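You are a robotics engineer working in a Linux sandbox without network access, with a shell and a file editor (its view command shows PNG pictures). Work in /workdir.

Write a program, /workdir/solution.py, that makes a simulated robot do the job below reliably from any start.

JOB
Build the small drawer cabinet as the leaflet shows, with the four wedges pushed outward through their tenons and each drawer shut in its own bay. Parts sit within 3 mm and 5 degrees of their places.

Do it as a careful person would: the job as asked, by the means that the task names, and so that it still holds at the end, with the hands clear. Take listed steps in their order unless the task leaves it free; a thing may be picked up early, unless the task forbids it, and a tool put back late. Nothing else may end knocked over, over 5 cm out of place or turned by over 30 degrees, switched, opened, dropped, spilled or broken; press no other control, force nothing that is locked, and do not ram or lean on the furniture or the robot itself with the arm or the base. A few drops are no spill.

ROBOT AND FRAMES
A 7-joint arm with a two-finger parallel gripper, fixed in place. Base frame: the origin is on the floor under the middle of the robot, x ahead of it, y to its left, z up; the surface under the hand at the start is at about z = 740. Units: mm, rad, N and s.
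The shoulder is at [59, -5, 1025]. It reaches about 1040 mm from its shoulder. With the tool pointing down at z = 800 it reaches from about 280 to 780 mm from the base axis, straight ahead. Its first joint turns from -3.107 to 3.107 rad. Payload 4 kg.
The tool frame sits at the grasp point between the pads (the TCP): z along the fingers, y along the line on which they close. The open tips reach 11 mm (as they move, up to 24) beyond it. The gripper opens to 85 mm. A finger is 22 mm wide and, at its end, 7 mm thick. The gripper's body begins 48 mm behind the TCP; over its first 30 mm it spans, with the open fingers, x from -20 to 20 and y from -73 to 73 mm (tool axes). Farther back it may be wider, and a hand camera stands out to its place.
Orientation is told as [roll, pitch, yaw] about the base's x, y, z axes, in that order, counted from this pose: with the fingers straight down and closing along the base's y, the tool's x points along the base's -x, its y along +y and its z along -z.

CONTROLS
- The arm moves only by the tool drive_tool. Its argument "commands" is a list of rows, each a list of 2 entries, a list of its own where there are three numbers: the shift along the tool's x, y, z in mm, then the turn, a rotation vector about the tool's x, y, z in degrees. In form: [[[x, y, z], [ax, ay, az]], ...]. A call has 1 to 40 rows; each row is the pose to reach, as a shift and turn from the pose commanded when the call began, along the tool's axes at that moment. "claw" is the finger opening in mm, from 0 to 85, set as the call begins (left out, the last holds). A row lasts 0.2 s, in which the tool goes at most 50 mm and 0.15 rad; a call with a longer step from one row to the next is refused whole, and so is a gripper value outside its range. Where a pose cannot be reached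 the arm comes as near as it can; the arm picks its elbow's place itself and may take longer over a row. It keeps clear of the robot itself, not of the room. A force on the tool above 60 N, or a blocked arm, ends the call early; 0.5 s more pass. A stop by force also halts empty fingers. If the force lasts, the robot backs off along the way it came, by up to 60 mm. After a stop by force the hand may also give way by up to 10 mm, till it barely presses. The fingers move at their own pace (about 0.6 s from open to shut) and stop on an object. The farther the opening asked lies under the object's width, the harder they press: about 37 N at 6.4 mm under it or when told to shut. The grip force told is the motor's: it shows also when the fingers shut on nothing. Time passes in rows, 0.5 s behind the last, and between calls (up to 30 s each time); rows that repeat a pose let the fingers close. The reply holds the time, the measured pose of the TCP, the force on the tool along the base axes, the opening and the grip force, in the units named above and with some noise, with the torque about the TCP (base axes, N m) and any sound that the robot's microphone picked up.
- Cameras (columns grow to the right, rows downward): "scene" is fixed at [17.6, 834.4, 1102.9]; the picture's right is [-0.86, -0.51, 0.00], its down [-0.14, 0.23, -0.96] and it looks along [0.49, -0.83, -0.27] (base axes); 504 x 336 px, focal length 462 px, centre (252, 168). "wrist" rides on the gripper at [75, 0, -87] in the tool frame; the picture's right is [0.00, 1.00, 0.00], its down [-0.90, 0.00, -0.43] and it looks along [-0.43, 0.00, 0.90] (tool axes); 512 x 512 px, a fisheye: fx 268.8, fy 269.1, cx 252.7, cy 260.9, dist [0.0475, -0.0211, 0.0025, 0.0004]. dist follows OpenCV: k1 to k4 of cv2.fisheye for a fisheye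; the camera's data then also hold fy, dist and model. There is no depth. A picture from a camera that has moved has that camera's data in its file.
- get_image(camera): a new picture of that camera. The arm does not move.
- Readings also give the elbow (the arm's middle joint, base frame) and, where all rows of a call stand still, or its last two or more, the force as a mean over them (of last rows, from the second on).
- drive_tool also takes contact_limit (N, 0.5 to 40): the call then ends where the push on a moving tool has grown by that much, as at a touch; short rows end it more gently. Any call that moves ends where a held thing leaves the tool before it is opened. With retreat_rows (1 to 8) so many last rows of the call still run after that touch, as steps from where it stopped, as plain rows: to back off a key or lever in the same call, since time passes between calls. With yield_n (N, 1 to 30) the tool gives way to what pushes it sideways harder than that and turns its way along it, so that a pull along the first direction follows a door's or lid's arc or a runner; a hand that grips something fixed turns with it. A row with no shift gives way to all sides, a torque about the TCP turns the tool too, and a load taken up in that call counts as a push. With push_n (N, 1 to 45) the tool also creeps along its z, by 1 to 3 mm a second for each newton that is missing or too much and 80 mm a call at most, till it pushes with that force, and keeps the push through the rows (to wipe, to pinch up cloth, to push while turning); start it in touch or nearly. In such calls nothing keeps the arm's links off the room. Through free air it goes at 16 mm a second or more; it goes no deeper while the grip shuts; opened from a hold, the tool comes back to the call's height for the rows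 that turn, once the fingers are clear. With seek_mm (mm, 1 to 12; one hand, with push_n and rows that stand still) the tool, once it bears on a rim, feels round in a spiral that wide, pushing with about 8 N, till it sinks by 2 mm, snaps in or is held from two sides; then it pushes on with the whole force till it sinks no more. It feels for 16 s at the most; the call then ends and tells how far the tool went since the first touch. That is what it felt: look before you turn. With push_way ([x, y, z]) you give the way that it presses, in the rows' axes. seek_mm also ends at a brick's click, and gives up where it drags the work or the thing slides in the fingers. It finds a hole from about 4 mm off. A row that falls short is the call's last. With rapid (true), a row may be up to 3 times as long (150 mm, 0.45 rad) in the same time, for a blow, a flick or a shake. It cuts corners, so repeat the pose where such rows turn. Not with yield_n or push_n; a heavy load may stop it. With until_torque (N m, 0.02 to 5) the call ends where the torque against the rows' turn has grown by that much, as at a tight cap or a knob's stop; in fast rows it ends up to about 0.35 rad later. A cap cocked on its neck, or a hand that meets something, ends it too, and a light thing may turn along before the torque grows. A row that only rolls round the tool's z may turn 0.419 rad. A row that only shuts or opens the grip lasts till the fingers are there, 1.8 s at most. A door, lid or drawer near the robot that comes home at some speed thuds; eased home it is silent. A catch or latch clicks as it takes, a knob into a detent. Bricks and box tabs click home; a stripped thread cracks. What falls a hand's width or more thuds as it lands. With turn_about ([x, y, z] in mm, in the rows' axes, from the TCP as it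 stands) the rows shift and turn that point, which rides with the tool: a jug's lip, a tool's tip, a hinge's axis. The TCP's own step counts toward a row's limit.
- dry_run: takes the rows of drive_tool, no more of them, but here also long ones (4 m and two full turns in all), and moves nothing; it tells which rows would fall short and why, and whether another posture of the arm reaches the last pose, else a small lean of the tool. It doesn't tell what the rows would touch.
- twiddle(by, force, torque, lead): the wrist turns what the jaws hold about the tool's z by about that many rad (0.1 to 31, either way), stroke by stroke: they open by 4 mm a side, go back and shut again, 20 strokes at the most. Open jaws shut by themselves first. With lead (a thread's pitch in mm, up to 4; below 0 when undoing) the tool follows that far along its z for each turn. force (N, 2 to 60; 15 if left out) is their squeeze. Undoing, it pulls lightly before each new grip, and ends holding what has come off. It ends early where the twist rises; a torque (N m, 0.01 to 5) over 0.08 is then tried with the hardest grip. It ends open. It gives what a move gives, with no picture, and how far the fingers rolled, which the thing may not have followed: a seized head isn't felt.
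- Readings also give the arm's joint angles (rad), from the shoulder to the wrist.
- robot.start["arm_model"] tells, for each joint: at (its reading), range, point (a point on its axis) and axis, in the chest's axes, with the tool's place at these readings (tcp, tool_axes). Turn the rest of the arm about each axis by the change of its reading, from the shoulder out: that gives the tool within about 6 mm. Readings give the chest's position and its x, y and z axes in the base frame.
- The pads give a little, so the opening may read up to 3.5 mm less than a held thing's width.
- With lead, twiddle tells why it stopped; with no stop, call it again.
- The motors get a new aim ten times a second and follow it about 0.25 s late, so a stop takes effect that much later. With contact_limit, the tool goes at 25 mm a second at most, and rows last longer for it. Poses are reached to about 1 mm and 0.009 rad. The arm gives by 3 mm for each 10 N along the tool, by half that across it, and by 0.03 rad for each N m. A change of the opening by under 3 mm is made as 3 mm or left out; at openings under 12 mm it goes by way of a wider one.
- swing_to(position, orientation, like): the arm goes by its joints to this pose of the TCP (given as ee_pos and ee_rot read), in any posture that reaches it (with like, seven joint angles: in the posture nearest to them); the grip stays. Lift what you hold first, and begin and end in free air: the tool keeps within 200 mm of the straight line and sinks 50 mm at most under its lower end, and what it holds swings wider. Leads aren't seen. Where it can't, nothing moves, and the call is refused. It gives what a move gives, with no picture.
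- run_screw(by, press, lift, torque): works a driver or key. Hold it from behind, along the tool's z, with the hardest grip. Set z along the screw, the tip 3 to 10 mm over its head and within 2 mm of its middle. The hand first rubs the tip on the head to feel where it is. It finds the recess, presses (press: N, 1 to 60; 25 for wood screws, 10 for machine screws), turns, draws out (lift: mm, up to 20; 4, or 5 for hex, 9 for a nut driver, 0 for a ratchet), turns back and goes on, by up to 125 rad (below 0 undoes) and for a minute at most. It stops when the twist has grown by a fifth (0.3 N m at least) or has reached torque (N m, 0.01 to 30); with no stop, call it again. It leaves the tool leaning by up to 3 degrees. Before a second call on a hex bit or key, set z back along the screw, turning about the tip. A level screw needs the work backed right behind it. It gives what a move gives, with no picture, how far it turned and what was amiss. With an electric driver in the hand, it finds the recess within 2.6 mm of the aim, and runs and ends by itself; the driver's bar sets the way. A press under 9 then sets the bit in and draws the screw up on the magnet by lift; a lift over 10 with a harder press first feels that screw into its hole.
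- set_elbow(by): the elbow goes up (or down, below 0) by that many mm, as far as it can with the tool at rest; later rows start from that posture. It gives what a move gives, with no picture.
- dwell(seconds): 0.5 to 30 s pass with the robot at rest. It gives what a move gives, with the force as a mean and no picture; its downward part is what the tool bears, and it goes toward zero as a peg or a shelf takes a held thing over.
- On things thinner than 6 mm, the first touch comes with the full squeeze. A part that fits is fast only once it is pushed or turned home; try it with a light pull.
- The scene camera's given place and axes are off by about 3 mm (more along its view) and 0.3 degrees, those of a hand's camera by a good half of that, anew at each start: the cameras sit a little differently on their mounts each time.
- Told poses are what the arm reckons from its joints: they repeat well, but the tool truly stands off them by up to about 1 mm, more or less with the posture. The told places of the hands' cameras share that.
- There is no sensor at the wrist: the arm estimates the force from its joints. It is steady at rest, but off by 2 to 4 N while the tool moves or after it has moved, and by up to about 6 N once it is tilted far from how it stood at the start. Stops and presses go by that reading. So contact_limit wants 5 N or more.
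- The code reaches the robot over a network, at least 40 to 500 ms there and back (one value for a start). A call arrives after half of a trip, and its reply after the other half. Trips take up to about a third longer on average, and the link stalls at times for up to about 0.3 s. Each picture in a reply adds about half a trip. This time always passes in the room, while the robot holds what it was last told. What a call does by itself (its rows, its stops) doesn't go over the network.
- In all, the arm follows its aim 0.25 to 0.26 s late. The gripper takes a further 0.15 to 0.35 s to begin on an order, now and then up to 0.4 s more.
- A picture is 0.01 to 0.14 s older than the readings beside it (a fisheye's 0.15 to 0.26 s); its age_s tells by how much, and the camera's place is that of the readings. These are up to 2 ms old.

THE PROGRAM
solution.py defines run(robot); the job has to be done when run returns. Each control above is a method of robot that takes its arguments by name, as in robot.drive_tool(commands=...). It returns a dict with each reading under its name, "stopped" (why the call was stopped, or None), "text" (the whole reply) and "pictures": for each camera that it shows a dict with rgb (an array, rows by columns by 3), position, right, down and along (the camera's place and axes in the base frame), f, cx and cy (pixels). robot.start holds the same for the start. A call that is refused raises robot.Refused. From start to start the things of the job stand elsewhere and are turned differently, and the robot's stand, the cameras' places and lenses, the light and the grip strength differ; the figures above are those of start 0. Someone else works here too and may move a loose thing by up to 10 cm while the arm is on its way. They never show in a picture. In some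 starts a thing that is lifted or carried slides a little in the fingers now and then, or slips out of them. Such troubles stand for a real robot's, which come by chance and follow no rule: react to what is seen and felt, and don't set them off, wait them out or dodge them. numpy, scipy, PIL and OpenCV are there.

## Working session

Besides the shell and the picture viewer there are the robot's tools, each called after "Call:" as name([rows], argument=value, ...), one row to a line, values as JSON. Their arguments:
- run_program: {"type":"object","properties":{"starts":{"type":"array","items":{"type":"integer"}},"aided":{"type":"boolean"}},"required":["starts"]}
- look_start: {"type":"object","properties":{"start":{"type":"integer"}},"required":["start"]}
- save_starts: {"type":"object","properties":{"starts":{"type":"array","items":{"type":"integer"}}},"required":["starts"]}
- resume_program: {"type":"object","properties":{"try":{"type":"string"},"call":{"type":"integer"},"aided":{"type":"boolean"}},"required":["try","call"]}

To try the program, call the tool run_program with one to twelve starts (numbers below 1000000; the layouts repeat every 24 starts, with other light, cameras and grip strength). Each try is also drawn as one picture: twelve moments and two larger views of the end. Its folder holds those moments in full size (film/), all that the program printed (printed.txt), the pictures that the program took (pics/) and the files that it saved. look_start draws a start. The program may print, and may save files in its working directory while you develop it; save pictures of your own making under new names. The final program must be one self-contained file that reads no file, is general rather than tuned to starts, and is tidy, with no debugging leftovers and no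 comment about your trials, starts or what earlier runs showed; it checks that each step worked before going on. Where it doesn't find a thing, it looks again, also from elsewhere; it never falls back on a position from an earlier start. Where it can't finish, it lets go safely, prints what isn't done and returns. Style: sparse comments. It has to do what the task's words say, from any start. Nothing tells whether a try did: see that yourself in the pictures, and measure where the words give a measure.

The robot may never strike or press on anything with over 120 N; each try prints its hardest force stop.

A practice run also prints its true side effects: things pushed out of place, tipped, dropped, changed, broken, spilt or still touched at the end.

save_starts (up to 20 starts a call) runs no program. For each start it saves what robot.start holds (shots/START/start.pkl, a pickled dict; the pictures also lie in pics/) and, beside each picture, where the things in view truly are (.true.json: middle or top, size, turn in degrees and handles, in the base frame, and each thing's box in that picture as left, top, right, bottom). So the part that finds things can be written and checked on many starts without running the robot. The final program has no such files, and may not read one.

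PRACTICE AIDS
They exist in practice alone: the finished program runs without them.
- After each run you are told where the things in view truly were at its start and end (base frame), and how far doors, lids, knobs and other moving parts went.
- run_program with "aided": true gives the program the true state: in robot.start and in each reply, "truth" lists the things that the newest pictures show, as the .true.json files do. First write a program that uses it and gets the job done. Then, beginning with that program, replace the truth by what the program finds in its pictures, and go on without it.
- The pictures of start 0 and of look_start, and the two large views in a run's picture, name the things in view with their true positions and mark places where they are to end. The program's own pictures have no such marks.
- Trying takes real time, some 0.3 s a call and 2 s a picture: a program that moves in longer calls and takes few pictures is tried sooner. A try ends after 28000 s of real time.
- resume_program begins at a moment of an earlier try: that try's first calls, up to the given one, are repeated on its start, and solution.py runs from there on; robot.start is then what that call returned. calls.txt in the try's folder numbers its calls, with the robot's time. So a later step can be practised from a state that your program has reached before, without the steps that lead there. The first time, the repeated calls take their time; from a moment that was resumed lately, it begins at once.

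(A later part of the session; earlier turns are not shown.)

```bash
cd /workdir && cat src/f_hand*
```

```text
# ---------------------------------------------------------------- looking and handling

class Worker:
    """Moves about, keeps the layout up to date, and takes and sets down things."""

    def __init__(self, robot):
        self.arm = Arm(robot)
        self.chain, self.layout = self.arm.chain, Layout(self.arm.chain)
        self.finder = self.held = self.grip = self.gripped = self.hold = self.feet = None
        self.droop = 0.0

    def planner(self, opening=None):
        gaps = {round(min(self.arm.gap, 85))} | ({round(opening)} if opening is not None else set())
        body = [gripper_balls(gap) for gap in gaps]
        if not self.held:
            lost = [(T, box) for t in self.layout.things if t.lost for T in self.slots(t) for box in SHAPES[t.kind].boxes]
            return Planner(self.chain, self.layout.solids(extra=lost), np.vstack(body), 45)
        for droop in {0, self.droop / 2, self.droop}:
            body.append(moved_balls(self.hold @ frame(-droop * self.grip.up), self.held.shape.balls()))
        return Planner(self.chain, self.layout.solids(self.held), np.vstack(body), 32, self.layout.hazard)

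    def reach(self, T, then=(), opening=None, easy=False):
        """Goes to a pose if there is a way. The fingers take their opening on the way if they have room for it."""
        arm = self.arm
        arm.raise_elbow()
        if flipped(arm.q):
            self.unwind(T)
        late = opening is not None and self.planner(opening).clearance(arm.aim) < min(3, self.planner().clearance(arm.aim))
        poses = self.planner(None if late else opening).route(arm.q, arm.aim, T, then, easy)
        if poses is None:
            return False
        arrived = arm.glide(poses, **({} if opening is None or late else {'claw': float(opening)}))
        if arm.reply['stopped']:
            raise Trouble('the arm was stopped on its way')
        if late and arrived:
            arm.claw(opening)
        arm.settle()
        return arrived

    def unwind(self, goal=None):
        """Takes the hand high up, and the arm back to its usual posture, from where a goal is easy to reach."""
        def over(T, radius):
            azimuth, (heading, tilt) = np.clip(self.chain.polar(T[:3, 3])[1], -0.5, 0.9), tool_state(T)[3:]
            return tool_pose(*self.chain.place(radius, azimuth), 1190 if self.held else 1130, heading, tilt / 3)

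        arm = self.arm
        for radius in (440, 520, 370):
            high, planner = over(arm.aim, radius), self.planner()
            poses = planner.route(arm.q, arm.aim, high) or planner.route(None, arm.aim, high)
            if poses and arm.glide(poses):
                usual = high if self.held else self.lookout(self.chain.polar(high[:3, 3])[1], radius, 1130, 0)
                with contextlib.suppress(arm.robot.Refused):
                    for T, posture in arm.untwisting():
                        note('untwist', pose(T), posture, planner.clearance(T, 200))  # dbg
                        if planner.clearance(T) > 25:
                            arm.swing(T, posture)
                    return arm.stand_up(usual if goal is None else over(goal, radius))

    def go(self, T, then=(), opening=None):
        if not self.reach(T, then, opening):
            note('no route', pose(T), self.arm.q)  # dbg
            self.unwind(T)
            if not self.reach(T, then, opening):
                self.layout.barred.append(T)
                raise Trouble('the arm finds no way')

    def lookout(self, azimuth, radius, height, tilt):
        return tool_pose(*self.chain.place(radius, azimuth), height, azimuth, np.radians(tilt))

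    def scan(self, xs, radius, height, tilt):
        """Pictures from above, in the directions of these places along the table."""
        views = []
        for x in xs:
            azimuth = min(1.25, self.chain.polar(apply(self.layout.room, (x, 0, 0)))[1])
            if self.reach(self.lookout(azimuth, radius, height, tilt), opening=0):
                views.append(self.arm.look())
        return views

    def outlooks(self, thing, distance, earlier, across, side):
        """Poses from where a thing shows well, the best first."""
        planner, cover = self.planner(), self.layout.cover(thing, self.held)
        points = apply(thing.T, grid(*np.linspace(thing.shape.lo + 3, thing.shape.hi - 3, 3).T))
        centre, azimuth, options = thing.centre, self.chain.polar(thing.centre)[1], []
        for turn, tilt, scale in itertools.product(range(-150, 181, 30), (-20, 0, 20, 40, 58), (1, 1.3, 1.7)):
            T = tool_pose(0, 0, 0, azimuth + np.radians(turn), np.radians(tilt))
            T = shifted(T, centre - apply(T, (75 - 0.11 * distance * scale, 0, distance * scale - 87)))
            if self.chain.slack(T) < 8 or planner.clearance(T, 20) < 20:
                continue
            eye = (T @ self.arm.hand_eye)[:3, 3]
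            shift, angle = apart(self.arm.aim, T)
            held = [(T @ self.hold, box) for box in self.held.shape.boxes] if self.held else []
            price = shift / 500 + angle / 150 + abs(turn) / 300 + abs(tilt) / 70 + 2 * scale + self.chain.strain(T)
            price += 6 * Boxes(cover + held).hide(eye, points).mean()
            price += sum(2.5 * np.exp(-(apart(view.tool, T)[1] / 60) ** 2) for view in earlier)
            if across is not None:
                price += 5 * max(0, 0.55 - abs(unit(eye - centre) @ across))
            if side is not None:
                price += 4 * np.arccos(unit(eye - centre) @ unit(side))
            options.append((price, T))
        return [T for _, T in sorted(options, key=lambda option: option[0])]

    def watch(self, thing, distance, earlier=(), across=None, side=None):
        """A picture of a thing from near by, taken otherwise than the earlier ones."""
        for count in (5, 15):
            poses = self.outlooks(thing, distance, earlier, across, side)[:count]
            for easy, T in itertools.product((True, False), poses):
                if self.reach(T, opening=None if self.held or self.arm.gap < 32 else 0, easy=easy):
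                    view = self.arm.look()
                    if self.held:
                        self.held.T = view.tool @ self.hold
                    return view
            note('no view')  # dbg
            if poses:
                self.unwind()
        raise Unseen(f'no view of the {thing.kind}')

    def calibrate(self):
        arm = self.arm
        arm.move(shifted(arm.aim, Z * max(0, 1090 - arm.aim[2, 3])), claw=85.0)
        arm.stand_up(self.lookout(np.radians(30), 400, 1120, 10))
        for azimuth in (50, 10, 70, None):
            if arm.calibrate(arm.look()):
                return
            if azimuth is None:
                raise Failure('the fingers do not show in the hand camera')
            self.go(self.lookout(np.radians(azimuth), 490, 1120, 12))

    def find_rack(self):
        arm, views = self.arm, []
        for azimuth in (30, 62, 5, 72, -25):
            self.go(self.lookout(np.radians(azimuth), 490, 1120, 12), opening=0)
            views.append(arm.look())
            self.finder = Finder(views)
            found = views[1:] and self.finder.find(views, 'kit', (frame((0, 0, TABLE)), (-400, 1000, -800, 1000)), [], 8)
            if found:
                return views, frame((*found[0].T[:2, 3], TABLE), yaw_of(found[0].T))
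        raise Trouble('the rack is nowhere to be seen')

    def collect(self, views, kinds):
        """Adds the things of these kinds that the views show, and returns the kinds that are still missing."""
        layout, missing = self.layout, []
        for kind in dict.fromkeys(kinds):
            need = kinds.count(kind)
            fits = self.finder.find(views, kind, (layout.room, (-280, 860, -240, 400)), layout.cover(), 2 * need + 1)
            layout.things += [Thing(kind, fit.T) for fit in fits[:need]]
            missing += [kind] * (need - len(fits))
        return missing

    def sweeps(self):
        """Pictures of the whole table, from one side after another."""
        views = []
        for xs, *stance in (((-120, 120, 330, 520), 660, 1050, 22), ((600, 350, 100, -150), 430, 1060, 5),
                            ((-200, 0, 220, 420, 640), 610, 1000, 45), ((680, 430, 200, -50), 590, 1010, 0)):
            views = views[-5:] + self.scan(xs, *stance)
            yield views

    def hunt(self, views, kinds):
        for views in itertools.chain([views], self.sweeps()):
            kinds = self.collect(views, kinds)
            if not kinds:
                return
        raise Trouble('not found: ' + ', '.join(kinds))

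    def survey(self):
        layout = self.layout
        views, room = self.find_rack()
        layout.furnish(room)
        layout.things = [Thing(kind, room @ T, racked=True) for kind, T in RACKED]
        layout.walls.append((room, (320, 860, 150, 470, 0, 270)))
        views += self.scan((-100, 130, 360, 600), 590, 1090, 14)
        self.hunt(views, ['plinth'])
        plinth = layout.cabinet = layout.things[-1]
        if not self.confirm(plinth):
            raise Trouble('the plinth does not show clearly')
        note('height', plinth.T[2, 3])  # dbg
        if abs(plinth.T[2, 3] - TABLE) < 2.5:
            plinth.T = level(plinth.T, room)
        self.finder.depth_doubt = 0.0
        layout.furnish(Fit(views, SHAPES['kit'], level(room, plinth.T), spread(5, 5, 0, 0, 0, 1), plinth.boxes()).T)
        layout.things = [Thing(kind, layout.room @ T, racked=True) for kind, T in RACKED] + [plinth]
        self.hunt(views, ['top', 'shelf', 'shelf', *DRAWERS, *['wedge'] * 4])
        layout.leaflet = self.finder.leaflet(views, layout.room, layout.cover())
        layout.furniture += layout.leaflet
        for thing in layout.things:
            thing.unsure = thing.kind == 'wedge'
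        for thing in layout.things:  # dbg
            note(thing.kind, pose(inv(layout.room) @ thing.T), versus(thing))  # dbg

    def follow(self, thing, views, reach=6.0):
        """Measures a thing that should be about where it was. Tells whether it is."""
        size = np.linalg.norm((thing.shape.hi - thing.shape.lo)[:2])
        limits = sliding(thing.T, reach, self.finder.depth_doubt, min(8.0, 110 * reach / size))
        if thing.racked:
            limits = spread(2.5 * reach if thing.kind == 'back' else 2.5, 2.5, 0.3, 0.7, 0.7, 1.5)
        fit = Fit(views, thing.shape, thing.T, limits, self.layout.cover(thing), (0, 0, 0) if thing.racked else None)
        note('follow', thing.kind, round(fit.score, 2), fit.count, pose(inv(thing.T) @ fit.T), versus(thing, fit.T))  # dbg
        merit = fit.score + (0.12 * self.finder.marked(views, 'wedge', fit.T, []) if thing.kind == 'wedge' else 0)
        if merit > (0.33 if thing.racked or self.layout.fallen(thing) else 0.45) and fit.count > 20:
            thing.T = fit.T
            return True
        return False

    def refind(self, thing, view):
        """Looks round the place where a loose thing was."""
        area = frame((*thing.T[:2, 3], self.layout.room[2, 3])), (-220, 220, -220, 220)
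        fits = self.finder.find([view], thing.kind, area, self.layout.cover(thing))
        if fits:
            note('moved', thing.kind, pose(inv(thing.T) @ fits[0].T))  # dbg
            thing.T = fits[0].T
        return bool(fits)

    def review(self, view, *without):
        """Follows the loose things that a picture shows well."""
        for thing in self.layout.things:
            if thing.racked or thing in without or thing.shape is not SHAPES[thing.kind] or self.layout.fallen(thing):
                continue
            points = apply(thing.T, grid(*np.linspace(thing.shape.lo, thing.shape.hi, 4).T[:2], [thing.shape.hi[2] / 2]))
            if (np.linalg.norm(thing.centre - view.eye) < 330
                    and view.sees(points, Boxes(self.layout.cover(thing))).mean() > 0.9):
                thing.unsure = not self.follow(thing, [view], 4.0)
                if thing.unsure:
                    self.refind(thing, view)

    def confirm(self, thing):
        """Looks at an upright thing from near by. Tells whether its place and its front are sure."""
        views = []
        for _ in range(3):
            across = {'wedge': thing.T[:3, 0], 'plinth': thing.T[:3, 1]}.get(thing.kind)
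            view = self.watch(thing, max(150, 0.8 * thing.shape.size), views, across)
            views.append(view)
            if not self.follow(thing, [view]):
                if not thing.racked and (self.refind(thing, view) or self.refind(thing, self.watch(thing, 330, views))):
                    views = []
                elif len(views) > 1:
                    return False
                continue
            self.review(view, thing)
            if thing.kind not in MARKS and thing.kind != 'wedge':
                return True
            fit = self.finder.prove(views, thing.kind, thing.T, self.layout.cover(thing), 4.0)
            note('inspect', thing.kind, round(fit.score, 2), round(fit.lead, 2), versus(thing, fit.T))  # dbg
            if fit.merit > 0.47 and fit.lead > 0.07:
                thing.T = fit.T
                return True
        return False

    def inspect(self, thing):
        """Makes sure where a thing lies, and looks for it if it is not where it was."""
        if not thing.lost and not self.layout.fallen(thing) and not self.confirm(thing):
            note('TROUBLE (gone)', thing.kind)  # dbg
            thing.lost = True
        if thing.lost and not self.seek(thing):
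            raise Failure(f'the {thing.kind} is nowhere to be seen')
        thing.unsure = thing.lost = False

    def update(self):
        """Looks at the things that are in doubt."""
        for _ in self.layout.things:
            for thing in sorted((t for t in self.layout.things if t.unsure or t.lost), key=lambda t: not t.lost)[:1]:
                thing.unsure = False
                with contextlib.suppress(Unseen):
                    self.inspect(thing)

    def slots(self, thing):
        """The free places in the rack that a part fits in."""
        poses = [self.layout.room @ T for kind, T in RACKED if kind == thing.kind]
        return [T for T in poses if all(apart(T, other.T)[0] > 9 for other in self.layout.things if other is not thing)]

    def peer(self, thing, distance, reach, **how):
        """Looks for a part round where it is thought to be, from places side by side."""
        layout, views = self.layout, [self.watch(thing, distance, **how)]
        middle, planner = self.arm.aim, self.planner()
        for angle in np.radians([20, 110, 200, 290]):
            step = views[0].camera[:3, :2] @ (np.cos(angle), np.sin(angle)) * distance / 5
            poses = [shifted(middle, offset) for offset in (step, step + 30 * Z, step / 2, step + 60 * Z)]
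            if any(planner.clearance(T) > 20 and self.reach(T, easy=True) for T in poses):
                views.append(self.arm.look())
        if len(views) < 3:
            raise Unseen(f'no room to look at the {thing.kind}')
        dump(self, thing, views, reach)  # dbg
        drawings = [(T, (-55, 55, -22, 0, 45, 310)) for T, _ in layout.leaflet]
        return Sighting(self.finder, views, thing.kind, thing.centre, reach, layout.cover(thing) + drawings,
                        layout.solids(thing, extra=drawings), self.slots(thing))

    def examine(self, thing, first):
        """Looks from the side too at a part that a sighting seems to show. Tells whether it is there."""
        shape, sightings, pool = SHAPES[thing.kind], [first], first.likeliest()
        note('sighted', thing.kind, len(first.cloud), [(round(float(f.merit), 2), round(lean_of(f.T))) for f in pool], pool and (pose(pool[0].T).round(), versus(thing, pool[0].T)))  # dbg
        if not pool or pool[0].merit < 0.52:
            return False
        thing.T, thing.shape = pool[0].T, shape
        for _ in range(2):
            across = unit(np.cross(thing.T[:3, np.argmax(shape.hi - shape.lo)] + 0.01 * X, Z))
            with contextlib.suppress(Unseen):
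                sightings.append(self.peer(thing, max(190, shape.size), shape.size / 2 + 40, across=across,
                                           earlier=[sighting.views[0] for sighting in sightings[1:]]))
                pool += sightings[-1].likeliest([fit.T for fit in pool[:3]])
            checks = max(([sighting.check(fit) for sighting in sightings] for fit in pool),
                         key=lambda fits: sum(fit.merit for fit in fits))
            best, second = sorted(checks + checks[:1] * (len(checks) < 2), key=lambda fit: -fit.merit)[:2]
            note('examine', [round(float(f.merit), 2) for f in checks], best.bonus, pose(best.T).round(), versus(thing, best.T))  # dbg
            thing.T = best.T
            if second.merit > 0.75 and thing.kind != 'wedge':
                break
        reach = 25 if thing.kind == 'back' else 8
        thing.racked = lean_of(best.T) < 4 and any(apart(best.T, slot)[0] < reach for slot in first.slots)
        return best.merit > 0.7 and second.merit > 0.55

    def seek(self, thing):
        """Looks for a part that may lie anyhow, first where it was last and then all over the table."""
        room, was = self.layout.room, thing.T
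        haze = Shape((-130, 130, -130, 130, 0, max(60, 0.8 * thing.shape.hi[2])))
        last = np.r_[thing.centre[:2], room[2, 3]]
        places = sorted(apply(room, grid(span(-160, 740, 225), (-110, 90, 290), [0])), key=lambda p: np.linalg.norm(p - last))
        looks = [(place, Z) for place in (last, *places)]
        looks[5:5] = [(last, room[:3, :3] @ side) for side in ((0, -1, 1), (0, 1, 1.5))]
        try:
            for place, side in looks:
                thing.T, thing.shape, thing.racked = frame(place), haze, False
                with contextlib.suppress(Unseen):
                    if self.examine(thing, self.peer(thing, 260, 230, side=side)):
                        was = thing.T
                        return True
        finally:
            thing.T, thing.shape = was, SHAPES[thing.kind]
        return False

    def take(self, thing, grip, squared=False):
        """Grips a thing. With squared, the fingers stand as if it were level."""
        def poses():
            T = level(thing.T, thing.T) if squared else thing.T
            return T, hand_at(T, grip, grip.away), T @ grip.T

        arm, (planned, above, G) = self.arm, poses()
        self.go(above, [G], grip.opening)
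        view = arm.look()
        there = self.follow(thing, [view], 1.5 if squared else 4.0)
        if not there or apart(planned, thing.T)[0] > 5:
            thing.lost = not there and self.layout.fallen(thing)
            raise Trouble(f'the {thing.kind} has moved')
        self.review(view, thing)
        if any(other.unsure for other in self.layout.things):
            raise Trouble('something has been moved')
        T, above, G = poses()
        if self.layout.pick_price(T, grip, self.layout.solids(thing), -0.5) == np.inf:
            raise Trouble(f'something is in the way of the {thing.kind}')
        if arm.drive([above] + line(above, G, 5) + [G], contact_limit=12.0):
            reached = arm.tool
            arm.claw(0)
            note('gripped', thing.kind, 'gap', arm.gap, 'off', pose(inv(G) @ reached), 'F', arm.force)  # dbg
            if abs(arm.gap - grip.width) < 3:
                self.held, self.grip, self.droop = thing, grip, 0.0
                if not squared:
                    thing.origin = thing.T
                self.hold = self.gripped = pinched(grip, reached, thing.T)
                self.feet = self.see_feet(arm.look()) if thing.kind == 'back' else {}
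                return
        arm.claw(grip.opening)
        arm.move(above)
        thing.lost = True
        raise Trouble(f'the {thing.kind} could not be gripped')

    def lift(self):
        arm = self.arm
        heights = (60, 40) if self.held.racked else (36,)
        height = next((h for h in heights if self.chain.slack(shifted(arm.aim, Z * h)) > 10), 25)
        low, high = shifted(arm.aim, Z * 20), shifted(arm.aim, Z * height)
        arm.glide(line(arm.aim, low, 7) + line(low, high, 15))
        self.check_grip()
        if self.held.kind == 'back' and self.see_held(arm.look()) < 0.3:
            self.droop = 15.0
            raise Trouble('the back has slid in the fingers')

    def gripping(self):
        return self.held is not None and abs(self.arm.gap - self.grip.width) < 3

    def check_grip(self):
        if not self.gripping():
            raise Trouble(f'the {self.held.kind} has slipped out')

    def see_feet(self, view):
        """For each lower corner of the held back that shows: how much of an edge there is, by offset."""
        cover = self.layout.cover(self.held) + gripper_boxes(view.tool, view.gap)
        found = [Edges(view.of_hand(), foot, view.tool @ self.gripped, cover, 16) for foot in FEET]
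        return {k: gaussian_filter1d(e.peaks()[0].mean(0), 1.5) for k, e in enumerate(found) if e.count > 3}

    def has_slid(self, view):
        """Whether a corner of the held back shows elsewhere than when it was gripped."""
        feet = self.see_feet(view)
        for k in feet.keys() & self.feet.keys():
            offsets = np.linspace(-16, 16, len(feet[k]))
            alike = np.correlate(feet[k], self.feet[k] * np.exp(-0.5 * (offsets / 6) ** 2), 'same')
            note('foot', k, offsets[alike.argmax()], (alike[np.abs(offsets) <= 1].max() * 100).round(1), (alike.max() * 100).round(1), offsets[self.feet[k].argmax()], self.feet[k].max().round(2), offsets[feet[k].argmax()], feet[k].max().round(2))  # dbg
            if alike[np.abs(offsets) <= 1].max() < 0.25 * alike.max():
                return True
        return False

    def see_held(self, view, reach=9.0):
        """Measures how the held thing lies in the fingers, which leave it free only in the plane of the pads."""
        self.check_grip()
        thing, closing = self.held, np.abs(self.grip.T[:3, 1]).round()
        T, pivot = view.tool @ self.gripped, inv(self.gripped)[:3, 3]
        cover = self.layout.cover(thing) + gripper_boxes(view.tool, view.gap)

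        def fitted(shifts, turn, coarse):
            limits = spread(*np.where(closing, 0.6, shifts), *np.where(closing, turn, 0.25))
            return Fit([view.of_hand()], thing.shape, T, limits, cover, pivot, coarse)

        edge_on = thing.kind in EDGE_ON and self.grip.width < 10
        if edge_on or thing.kind == 'wedge':
            fit, wide = fitted((1.2, 1.2, 0), 0, False), fitted((0, reach, 0), 0, thing.kind == 'wedge')
        else:
            fit, wide = fitted(1.2, 0.8, False), fitted(reach, 9, True)
        note('held', thing.kind, round(fit.score, 2), round(wide.score, 2), fit.count, pose(inv(T) @ fit.T), pose(inv(T) @ wide.T), versus(thing, fit.T), 'nominal', versus(thing, T))  # dbg
        if not edge_on and wide.score > fit.score + 0.05:
            fit, self.gripped = wide, inv(view.tool) @ wide.T
        thing.T = fit.T if fit.score > 0.25 else T
        self.hold = inv(view.tool) @ thing.T
        return fit.score

    def let_go(self, way):
        arm, thing = self.arm, self.held
        thing.T, self.held = arm.tool @ self.hold, None
        arm.claw(release_opening(self.grip))
        arm.glide(line(arm.aim, shifted(arm.aim, way * 0.3), 8) + line(shifted(arm.aim, way * 0.3), shifted(arm.aim, way), 20))

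    def set_down(self, T):
        """Sets the held thing down, unless it meets something on the way there. Tells whether it did."""
        arm, thing, rolled = self.arm, self.held, self.grip.up[2] < 0.5
        height = (80 if thing.kind == 'back' else 45) + self.droop
        self.go(shifted(T, Z * height) @ inv(self.hold), [T @ inv(self.hold)])
        self.check_grip()
        view = arm.look()
        if not rolled:
            self.see_held(view)
        thing.T = view.tool @ self.hold
        self.review(view, thing)
        high, low = arm.aim, shifted(T, -Z * 0.7) @ inv(self.hold)
        arm.move(shifted(low, Z * (height - 20)), 15)
        arm.drive(line(arm.aim, low, 4) + [low], contact_limit=12.0)
        self.check_grip()
        early = (arm.tool - low)[2, 3] > (8 if thing.kind in EDGE_ON else 5) + self.droop
        if early and apart(T, thing.origin)[0] > 1:
            note('TROUBLE (early)', arm.tool[2, 3] - low[2, 3])  # dbg
            arm.move(high, 12)
            for other in self.layout.crowd(moved_balls(T, thing.shape.balls()), 110, thing, self.layout.cabinet):
                other.unsure = True
            return False
        over = Z * (apply(T, thing.shape.corners)[:, 2].max() + 40 - low[2, 3])
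        self.let_go(over if rolled else (hand_at(T, self.grip, self.grip.away) - T @ self.grip.T)[:3, 3])
        thing.T, thing.lost = T, rolled or early or self.droop > 0
        return True

    def drag(self, thing, T, way, pressing):
        """Presses the fingertips on a thing and draws it along, or pushes it ahead of them."""
        arm, before = self.arm, thing.T
        self.go(shifted(T, 30 * Z), [T, shifted(T, way)], 0)
        if pressing:
            arm.move(shifted(T, 5 * Z), 8)
            rows = [arm.aim] * 7 + line(arm.aim, shifted(arm.aim, way), 5)
            arm.drive(rows + rows[-1:], push_n=7.0, push_way=(-arm.aim[2, :3]).tolist())
        elif arm.drive(line(arm.aim, T, 4) + [T], contact_limit=8.0):
            arm.drive(line(T, shifted(T, way), 5), contact_limit=8.0)
        note('dragged', thing.kind, way, pressing, pose(inv(shifted(T, way)) @ arm.tool), arm.force)  # dbg
        arm.move(shifted(arm.aim, 35 * Z), 12)
        arm.aim, thing.T, thing.lost = arm.tool, shifted(thing.T, way), True
        self.inspect(thing)
        if apart(before, thing.T)[0] < 8:
            self.layout.barred += [T, T]

    def carry(self, thing, grip, T):
        self.take(thing, grip)
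        self.lift()
        if not self.set_down(T):
            self.set_down(thing.origin)
            raise Trouble(f'something lies where the {thing.kind} was to go')
        thing.racked = False
```

```bash
cd /workdir && cat src/g_job*
```

```text
# ---------------------------------------------------------------- the job

# how far a part that was let go may lie from its seat: along and about its own axes
LEEWAY = {'divider': ((2, 6, 7), (7, 1.5, 1.5)), 'back': ((1.5, 1.5, 12), (1, 1, 0.5)),
          'top': ((1.5, 1.5, 10), (4, 3, 0.5))}

Fitted = namedtuple('Fitted', 'thing grip turn')


class Builder(Worker):
    def __init__(self, robot):
        super().__init__(robot)
        self.done, self.fitted, self.seat, self.plan = 0, {}, SEATS[0], None
        self.site = self.view = self.lined_up = None
        self.sight, self.agrees, self.hitched, self.askew = 0.0, True, False, []

    def seat_for(self, thing):
        return [seat for seat in (*SEATS, self.seat) if seat.kind == thing.kind][-1]

    def fetch(self, thing, site):
        """Lays a thing where it is in no one's way and can be taken to its seat, or a step nearer to that."""
        spot = self.layout.spot(thing, self.seat_for(thing), site)
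        if not spot:
            way_out = not thing.racked and self.layout.way_out(thing)
            if not way_out:
                raise Trouble(f'there is no way to move the {thing.kind} on')
            return self.drag(thing, *way_out)
        T, grip = spot
        note('fetch', thing.kind, pose(inv(self.layout.room) @ thing.T), pose(inv(self.layout.room) @ T), tool_state(thing.T @ grip.T), grip.width)  # dbg
        self.carry(thing, grip, T)

    def clear_away(self, things, site):
        for thing in things:
            self.inspect(thing)
            self.fetch(thing, site)

    def place_plinth(self):
        layout, plinth = self.layout, self.layout.cabinet
        self.update()
        self.inspect(plinth)
        if not layout.fallen(plinth) and layout.site_price(plinth.T) + layout.hindrance(plinth.T) < 14:
            return
        _, site, grip = layout.site()
        if grip is None:
            raise Trouble('there is no good place for the plinth')
        note('site', pose(inv(layout.room) @ site))  # dbg
        crowd = [thing for thing in layout.trapped(site) if layout.can_pick(thing, layout.solids(thing))]
        if crowd:
            self.clear_away(crowd, site)
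            self.inspect(plinth)
        self.carry(plinth, grip, site)
        self.inspect(plinth)
        if layout.fallen(plinth):
            raise Trouble('the plinth does not lie flat')

    def lay_out(self):
        """Fetches the loose parts that the cabinet would hem in later."""
        layout, site = self.layout, self.layout.cabinet.T
        self.update()
        for thing in [t for t in layout.things if not t.racked and t is not layout.cabinet]:
            seat = self.seat_for(thing)
            if seat is not self.seat and not layout.can_pick(thing, layout.later(thing, site, seat)):
                if layout.spot(thing, seat, site):
                    self.clear_away([thing], site)

    def choose(self, seat):
        """The thing for a seat, looked at from near by, with the grip and the turn to put it in with."""
        layout, site = self.layout, self.layout.cabinet.T
        loose = [t for t in layout.things if not t.racked and t is not layout.cabinet]
        crowd = layout.crowd(layout.way_in(site, seat), 6, layout.cabinet) + [t for t in loose if layout.fallen(t)]
        queue = [t for t in crowd if t.kind == seat.kind] or layout.queue(seat.kind, site)
        thing = min(queue, key=lambda t: (layout.cheapest(t.T, site, seat, layout.solids(t)) == np.inf,
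                                          not layout.can_pick(t, layout.solids(t))))
        self.clear_away([t for t in dict.fromkeys(crowd) if t is not thing], site)
        for _ in range(6):
            self.inspect(thing)
            plans = layout.plans(thing.T, site, seat, layout.solids(thing))
            if plans:
                return Fitted(thing, *plans[0][1:])
            T = thing.T if thing.racked else None
            if not thing.racked and layout.cheapest(None, site, seat, layout.solids(thing)) < np.inf:
                self.fetch(thing, site)
                continue
            blockers = [t for t in loose if t is not thing
                        and layout.cheapest(T, site, seat, layout.solids(thing, t)) < np.inf]
            if not blockers and layout.cheapest(T, site, seat, layout.solids(thing, *loose)) < np.inf:
                blockers = sorted((t for t in loose if t is not thing),
                                  key=lambda t: np.linalg.norm(t.centre - (site @ seat.T if T is None else T)[:3, 3]))
            if blockers:
                self.clear_away(blockers[:1], site)
            else:
                self.fetch(thing, site)
        raise Trouble(f'the {seat.name} is out of reach')

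    def see_cabinet(self, view):
        """Measures the cabinet in a close picture. Tells whether it is about where it was."""
        cabinet = self.layout.cabinet
        cover = self.layout.cover(cabinet)
        fit = Fit([view], cabinet.shape, cabinet.T, spread(0.9, 0.9, 0.3, 0, 0, 0.25), cover, (0, 0, 0), False)
        wide = Fit([view], cabinet.shape, cabinet.T, spread(13, 13, 0.3, 0, 0, 4), cover, (0, 0, 0))
        note('cabinet', round(fit.score, 2), round(wide.score, 2), fit.count, pose(inv(cabinet.T) @ fit.T)[[0, 1, 2, 5]], pose(inv(cabinet.T) @ wide.T)[[0, 1, 5]], versus(cabinet, fit.T))  # dbg
        if fit.count < 60:
            return True
        near = np.less(apart(cabinet.T, wide.T), (3.5, 1.2)).all()
        if near and wide.count > 200 and wide.score > max(0.55, fit.score + 0.1):
            fit, cabinet.T = wide, level(wide.T, cabinet.T)
        if fit.score < max(0.3, 0.7 * wide.score):
            return False
        self.site = fit.T
        return True

    def overlook(self, thing, earlier=(), side=(0, -0.6, 0.8)):
        """Measures the cabinet from the front and above, looking at one of its parts."""
        cabinet = self.layout.cabinet
        view = self.watch(thing, 250, earlier, side=cabinet.T[:3, :3] @ side)
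        cover = self.layout.cover(cabinet)
        fit = Fit([view], cabinet.shape, cabinet.T, spread(10, 10, 0, 0, 0, 3), cover, (0, 0, 0))
        note('overlook', round(fit.score, 2), fit.count, pose(inv(cabinet.T) @ fit.T)[[0, 1, 5]], versus(cabinet, fit.T))  # dbg
        if fit.score < (0.31 if np.less(apart(cabinet.T, fit.T), (2.5, 0.8)).all() else 0.4):
            starts = [cabinet.T @ frame((x, y, 0), yaw) for x, y, yaw in grid(*[span(-100, 100, 40)] * 2, (-14, 0, 14))]
            fit = max((Fit([view], cabinet.shape, T, spread(22, 22, 0, 0, 0, 8), cover, (0, 0, 0)) for T in starts),
                      key=lambda fit: fit.score * (fit.count > 100))
            if fit.score < 0.4:
                raise Trouble('the cabinet is not where it was')
        cabinet.T = self.site = fit.T
        self.review(view, thing, self.held, cabinet)
        self.askew = self.leaning_sides(view) if self.done <= TOP.index and TOP.index not in self.fitted else []
        return view

    def leaning_sides(self, view):
        """The seats and poses of the sides that lean in their mortises."""
        cabinet, built, found = self.layout.cabinet, SEATS[:self.done], []
        for seat in built[:2]:
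            rest = Thing('plinth', cabinet.T, assembly(other for other in built if other is not seat))
            cover, limits = self.layout.cover(cabinet) + rest.boxes(), spread(1, 1, 0.5, 0.1, 1.2, 0.2)
            fits = [Fit([view], SHAPES[seat.kind], cabinet.T @ nudged(seat.T, spread(ry=lean)), limits, cover, (0, 0, 0))
                    for lean in (0, -3.5, 3.5)]
            fit = max(fits, key=lambda fit: fit.score)
            if fit.score > 0.48 and fit.count > 100 and lean_of(fit.T) > 1.8:
                note('LEANS', seat.name, fit.score, lean_of(fit.T))  # dbg
                found.append((seat, fit.T))
        return found

    def straighten(self):
        """Sets the sides upright that lean."""
        arm, layout = self.arm, self.layout
        for seat, T in self.askew:
            side = Thing(seat.kind, layout.cabinet.T @ seat.T)
            for _, grip in sorted(layout.picks(side, layout.solids()), key=lambda pick: pick[0])[:1]:
                leaning, upright = T @ grip.T, side.T @ grip.T
                self.go(shifted(leaning, 45 * Z), [leaning, upright], grip.opening)
                if arm.drive(line(arm.aim, leaning, 5) + [leaning], contact_limit=12.0):
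                    arm.claw(0)
                    arm.move(upright, 3)
                    arm.claw(grip.opening)
                arm.move(shifted(arm.aim, 45 * Z), 15)
        if self.askew:
            self.overlook(layout.cabinet)
        if self.askew:
            raise Trouble('a side does not stand upright')

    def measure(self, reach=9.0):
        """Looks at the held part and the cabinet."""
        self.check_grip()
        self.view = self.arm.look()
        self.sight = self.see_held(self.view, reach)
        self.agrees = self.see_cabinet(self.view)

    def tool_for(self, T):
        """The tool's pose with the held part at a pose in the plinth's frame."""
        return self.site @ T @ frame(yaw=self.plan.turn) @ inv(self.hold)

    def slope(self):
        """By how many mm the held part's right end is higher than its middle."""
        return 105 * (inv(self.site) @ self.arm.tool @ self.hold @ frame(yaw=self.plan.turn))[2, 0]

    def square_wedge(self, seat):
        """Lays the held wedge on the top and grips it afresh, so that it lies flat."""
        arm = self.arm
        low = self.tool_for(shifted(seat.T, seat.ready))
        arm.move(shifted(low, 12 * Z), 12)
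        arm.drive(line(arm.aim, low, 3) + [low], contact_limit=7.0)
        self.check_grip()
        T = arm.tool @ self.hold
        arm.claw(release_opening(self.grip))
        T = level(T, self.site @ seat.T)
        arm.drive([T @ self.grip.T] * 2)
        arm.claw(0)
        self.hold = self.gripped = pinched(self.grip, arm.tool, T)

    def push(self, seat, poses, step, limit):
        """Takes the held part through poses in the plinth's frame. Returns how far it stays short of the last."""
        arm = self.arm
        lean = (arm.tool - arm.aim)[:3, :3] @ self.hold[:3, 3]
        stops = [arm.aim] + [shifted(self.tool_for(T), -lean) for T in poses]
        rows = [T for A, B in zip(stops, stops[1:]) for T in line(A, B, step)]
        through = arm.drive(rows + rows[-1:], contact_limit=limit)
        self.measure(1.5 if seat.kind == 'wedge' else 9.0)
        missing = (poses[-1] - inv(self.site) @ self.held.T)[:3, 3]
        note('pushed', through, 'F', arm.force, 'missing', missing, 'lean', lean, versus(self.held))  # dbg
        return missing @ seat.way

    def enter(self, seat, offset, trust):
        """One go at the seat, from where the part waits. Tells whether it went in."""
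        arm, poses, self.lined_up = self.arm, [shifted(T, offset) for T in entry_poses(seat)], None
        self.measure()
        if not (self.agrees or trust):
            return False
        if seat.kind == 'wedge':
            self.square_wedge(seat)
        arm.move(self.tool_for(poses[0]), 14)
        self.measure()
        if self.has_slid(self.view):
            note('SLID')  # dbg
            self.droop = 15.0
            raise Trouble(f'the {seat.name} has slid in the fingers')
        if not (self.agrees or trust):
            return False
        arm.move(self.tool_for(poses[0]), 8)
        note('ready', seat.name, pose(inv(self.tool_for(poses[0])) @ arm.tool), 'F', arm.force)  # dbg
        sight, trust, self.lined_up = self.sight, trust or seat.way[2], arm.aim
        if poses[1:]:
            short = self.push(seat, poses[1:], 2.0, 9.0)
            if seat.kind == 'back' and self.sight < 0.6 * sight:
                self.droop = 15.0
                raise Trouble('the back has turned in the fingers')
            if short > 3 or not (self.agrees or trust) or seat is TOP and abs(self.slope()) > 2.8:
                return False
        short = self.push(seat, [shifted(seat.T, seat.free + 1.2 * seat.way)], 4.5 if poses[1:] else 2.0, 12.0)
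        self.hitched = seat.kind == 'divider' and short > 3
        if self.hitched and short > 11:
            self.droop = short + 8
            raise Trouble(f'the {seat.name} hangs too low in the fingers')
        return short < (9 if seat.kind in EDGE_ON else 3) and (self.agrees or trust)

    def back_out(self, seat):
        """Draws the hand back along the way in, to where the part waits. A top that slopes would jam on the tenons."""
        arm, axes = self.arm, self.site[:3, :3]
        if seat is TOP and abs(self.slope()) > 2.8:
            T = arm.tool @ self.hold
            arm.move(level(T, shifted(T, Z * abs(self.slope()))) @ inv(self.hold), 2)
        offset = (inv(self.site) @ arm.tool @ self.hold - seat.T)[:3, 3]
        depth = (offset - seat.ready) @ seat.way
        if self.lined_up is not None:
            depth, self.lined_up = max(depth, (arm.aim - self.lined_up)[:3, 3] @ axes @ seat.way), None
        if depth > 0.5:
            arm.move(shifted(arm.aim, -axes @ seat.way * depth), 6)
        if np.linalg.norm(offset - seat.wait) > 6:
            arm.move(shifted(arm.aim, axes @ (seat.wait - seat.ready)), 14)

    def put_in(self, seat, bias=0 * Z):
        """Tries the held part in its seat, a little to each side where it doesn't go in at once."""
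        cabinet, across, trust = self.layout.cabinet, np.cross(seat.way, Y if seat.kind == 'wedge' else X), False
        for a, b in [(0, 0), (0, 0), (0, 0), (1, 1), (-1, -1), (1, -1), (-1, 1)][:3 if seat.kind in EDGE_ON else 7]:
            self.site = cabinet.T
            then = [self.tool_for(T) for T in (entry_poses(seat)[0], shifted(seat.T, seat.free + seat.way))]
            hand = np.vstack([moved_balls(T, gripper_balls(self.grip.width)) for T in then])
            note('room', self.layout.solids(self.held).clearance(hand))  # dbg
            if self.layout.solids(self.held).clearance(hand) < -3:
                raise Trouble(f'the {seat.name} lies too crooked in the fingers')
            self.go(self.tool_for(shifted(seat.T, seat.wait)), then)
            try:
                if self.enter(seat, bias + 0.9 * (a * across + b * np.cross(across, seat.way)), trust):
                    return self.release(seat)
            except Trouble:
                if self.gripping():
                    self.back_out(seat)
                    self.arm.move(shifted(self.arm.aim, Z * self.droop), 12)
                raise
            note('MISS', self.agrees, self.slope())  # dbg
            if seat is TOP and abs(self.slope()) > 1.5:
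                # a side gives way outward only, so the top is caught at the end that it lies away from
                bias = np.clip(bias + 1.1 * np.sign(self.slope()) * X, -3.3, 3.3)
            self.back_out(seat)
            if seat is TOP or not (self.agrees and seat.way[2]):
                before = cabinet.T
                self.overlook(cabinet)
                trust = not self.agrees and apart(before, cabinet.T, seat.T[:3, 3])[0] < 2.5
                if self.askew:
                    raise Trouble('a side leans')
        raise Trouble(f'the {seat.name} does not go in')

    def release(self, seat):
        ways = {'shelf': (0, -14, 44), 'back': (0, 0, 72), **dict.fromkeys(DRAWERS, (0, -40, 30))}
        way = ways.get(seat.kind, Z * max(self.grip.away[2], 45))
        self.fitted[seat.index], self.held.racked, self.lined_up = self.plan, False, None
        self.let_go(self.site[:3, :3] @ way)

    def shut(self, thing, seat):
        """Pushes a drawer or a shelf home with the fingertips."""
        layout, arm = self.layout, self.arm
        site = layout.cabinet.T
        out = min(0.0, (inv(site) @ thing.T)[1, 3] - seat.T[1, 3])
        for grip in layout.pushers(site, seat, layout.solids(thing)):
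            start, end = (site @ seat.T @ shifted(grip.T, Y * y) for y in (out - 24, 0.8))
            if self.reach(start, [end], grip.width):
                note('shut', tool_state(grip.T), grip.width, out)  # dbg
                arm.drive(line(arm.aim, end, 4) + [end], contact_limit=14.0)
                arm.move(shifted(end, -35 * site[:3, 1]), 12)
                thing.T = site @ seat.T
                return
        raise Trouble(f'the {seat.name} cannot be pushed home')

    def is_seated(self, seat):
        """Looks whether a part sits in its place. One that two pictures show elsewhere gets that pose."""
        (thing, _, turn), views, along = self.fitted[seat.index], [], np.abs(seat.way @ seat.T[:3, :3])
        side = (-0.55 if seat.T[0, 3] > 0 else 0.55, -0.4, 0.75) if seat.kind == 'divider' else (0, -0.6, 0.8)
        shifts, turns = LEEWAY.get(seat.kind, (1.5 + 9 * along, (1, 1, 1)))
        for _ in range(2):
            views.append(self.overlook(thing, views, side))
            site, cover = self.layout.cabinet.T, self.layout.cover(thing)
            home = site @ seat.T @ frame(yaw=turn)
            fit = Fit(views[-1:], thing.shape, home, spread(1, 1, 1, 0.7, 0.7, 0.7), cover, coarse=False)
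            loose = Fit(views[-1:], thing.shape, shifted(home, -5 * site[:3, :3] @ seat.way),
                        spread(*shifts, *turns), cover)
            note('seated', seat.name, round(fit.score, 2), round(loose.score, 2), fit.count, pose(inv(home) @ fit.T), pose(inv(home) @ loose.T), versus(thing, home))  # dbg
            alike = fit.score > 0.33 and (loose.score < fit.score + 0.12 or np.less(apart(home, loose.T), 2.2).all())
            if alike and not self.hitched:
                thing.T = home
                return True
        if loose.score < 0.36:
            thing.lost = True
            raise Trouble(f'the {seat.name} has left its place')
        thing.T = home if alike else loose.T
        return False

    def secure(self, seat):
        """Sees to it that a part which was put in sits in its place."""
        thing, grip, _ = self.plan = self.fitted[seat.index]
        for _ in range(4):
            out = apart(thing.T, self.layout.cabinet.T @ seat.T)[0]
            if out < 12 and self.is_seated(seat):
                return
            note('REDO' if out < 12 else 'open')  # dbg
            if seat.kind in PUSHED:
                self.shut(thing, seat)
            else:
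                # a divider that stands on the rim of its groove leans the way that it has to go
                lean = (inv(self.layout.cabinet.T) @ thing.T)[1, 2] * (seat.kind == 'divider')
                self.take(thing, grip._replace(opening=release_opening(grip)), squared=True)
                del self.fitted[seat.index]
                self.back_out(seat)
                self.put_in(seat, np.clip(25 * lean, -1.2, 1.2) * Y)
        raise Trouble(f'the {seat.name} does not sit in its place')

    def build(self, seat):
        layout, self.seat = self.layout, seat
        if seat.index not in self.fitted:
            self.straighten()
            self.lay_out()
            thing, grip, turn = self.plan = self.choose(seat)
            note('==', seat.name, tool_state(thing.T @ grip.T), grip.opening, turn)  # dbg
            self.take(thing, grip)
            self.lift()
            self.put_in(seat)
        self.secure(seat)
        layout.things.remove(self.plan.thing)
        self.done = len(self.fitted)
        layout.cabinet.shape = STAGES[self.done]

    def recheck(self, seat):
        """Looks again at a part that may have crept out since it was put in."""
        layout, (thing, _, turn) = self.layout, self.fitted[seat.index]
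        thing.T = seat_pose(layout.cabinet.T, seat, turn, 0 * Z)
        layout.things.append(thing)
        layout.cabinet.shape = assembly(other for other in SEATS if other is not seat)
        self.insist(self.build, seat)

    def stands(self, seat):
        """Looks into the finished cabinet whether a divider is in its place."""
        cabinet = self.layout.cabinet
        for x in (0.45, -0.45):
            view = self.overlook(Thing(seat.kind, cabinet.T @ seat.T), side=(x, -0.8, 0.4))
            rest = Thing('plinth', cabinet.T, assembly(other for other in SEATS if other is not seat))
            fit = Fit([view], SHAPES[seat.kind], cabinet.T @ seat.T, spread(1, 1, 1, 0.7, 0.7, 0.7), rest.boxes())
            note('stands', seat.name, fit.score, fit.count, pose(inv(cabinet.T @ seat.T) @ fit.T))  # dbg
            if fit.score > 0.35 or not fit.count:
                return True
        return False

    def slots(self, thing):
        """The free places in the rack that a part fits in, and places on its way into the seat."""
        poses, seat = super().slots(thing), self.seat
        if self.plan and self.plan.thing is thing:
            poses += [seat_pose(self.layout.cabinet.T, seat, self.plan.turn, -seat.way * depth)
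                      for depth in span(0, -seat.ready @ seat.way - 4, 7)[:1 if seat.way[2] else None]]
        return poses

    def in_rack(self, thing, T):
        return lean_of(T) < 10 and any(apart(T, slot)[0] < 25 for slot in super().slots(thing))

    def put_back(self):
        """Gets the held part out of the hand, onto the table or into the rack."""
        thing, layout = self.held, self.layout
        thing.T = self.arm.tool @ self.hold
        spot = thing.kind in ('divider', 'wedge', *PUSHED) and layout.spot(thing, self.seat_for(thing), layout.cabinet.T, self.grip)
        if not (spot and self.set_down(spot[0])):
            self.set_down(thing.origin)
        thing.racked = self.in_rack(thing, thing.T)

    def recover(self):
        """After a step that failed: gets the hand empty, and finds out where things are."""
        if self.gripping():
            self.put_back()
        elif self.held:
            self.held.T, self.held.lost = self.arm.tool @ self.hold, True
            self.unwind()
            self.held = None
        thing = self.plan and self.plan.thing
        if thing and thing.lost:
            self.inspect(thing)
            self.fitted.pop(self.seat.index, None)
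            if thing.racked and not self.in_rack(thing, thing.T):
                self.fitted[self.seat.index], thing.racked = self.plan, False
        self.update()
        if self.layout.cabinet.shape is not SHAPES['plinth'] or not self.layout.fallen(self.layout.cabinet):
            self.overlook(self.layout.cabinet)

    def insist(self, step, *args):
        for attempt in range(8):
            try:
                if attempt and step != self.survey:
                    self.recover()
                return step(*args)
            except (Trouble, self.arm.robot.Refused) as trouble:
                note('TROUBLE', trouble, [l.split()[-1] for l in traceback.format_exc().splitlines() if l.startswith('  File')][1:])  # dbg
                reason = str(trouble)
        raise Failure(reason)

    def prepare(self):
        if resumed(self): return  # dbg
        self.calibrate()
        self.insist(self.survey)
        experiment(self)  # dbg
        self.insist(self.place_plinth)

    def work(self):
        self.prepare()
        while self.done < len(SEATS):
            if checkpoint(self): return  # dbg
            self.insist(self.build, SEATS[self.done])
        if checkpoint(self): return  # dbg
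        for seat in SEATS:
            if seat.kind in ('wedge', *PUSHED):
                self.recheck(seat)
        for seat in SEATS:
            if seat.kind == 'divider' and seat.T[2, 3] > 24 and not self.stands(seat):
                raise Failure(f'the {seat.name} does not stand in its place')

    def withdraw(self):
        """Leaves nothing in the hand, and the hand clear of everything."""
        with contextlib.suppress(Trouble, self.arm.robot.Refused):
            if self.gripping():
                self.put_back()
        with contextlib.suppress(Trouble, self.arm.robot.Refused):
            if self.gripping():
                self.set_down(self.held.origin)
        if self.gripping():
            arm = self.arm
            arm.drive(line(arm.aim, shifted(arm.aim, Z * (TABLE - arm.aim[2, 3])), 5), contact_limit=8.0)
            self.let_go(60 * Z)
        self.unwind()


def run(robot):
    builder = Builder(robot)
    try:
        builder.work()
    except (Failure, Trouble, robot.Refused) as reason:
        note('FAILED', reason)  # dbg
        print(f'Stopped: {reason}. Not done:', ', '.join(seat.name for seat in SEATS[builder.done:]) or 'the last check')
    builder.withdraw()
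```

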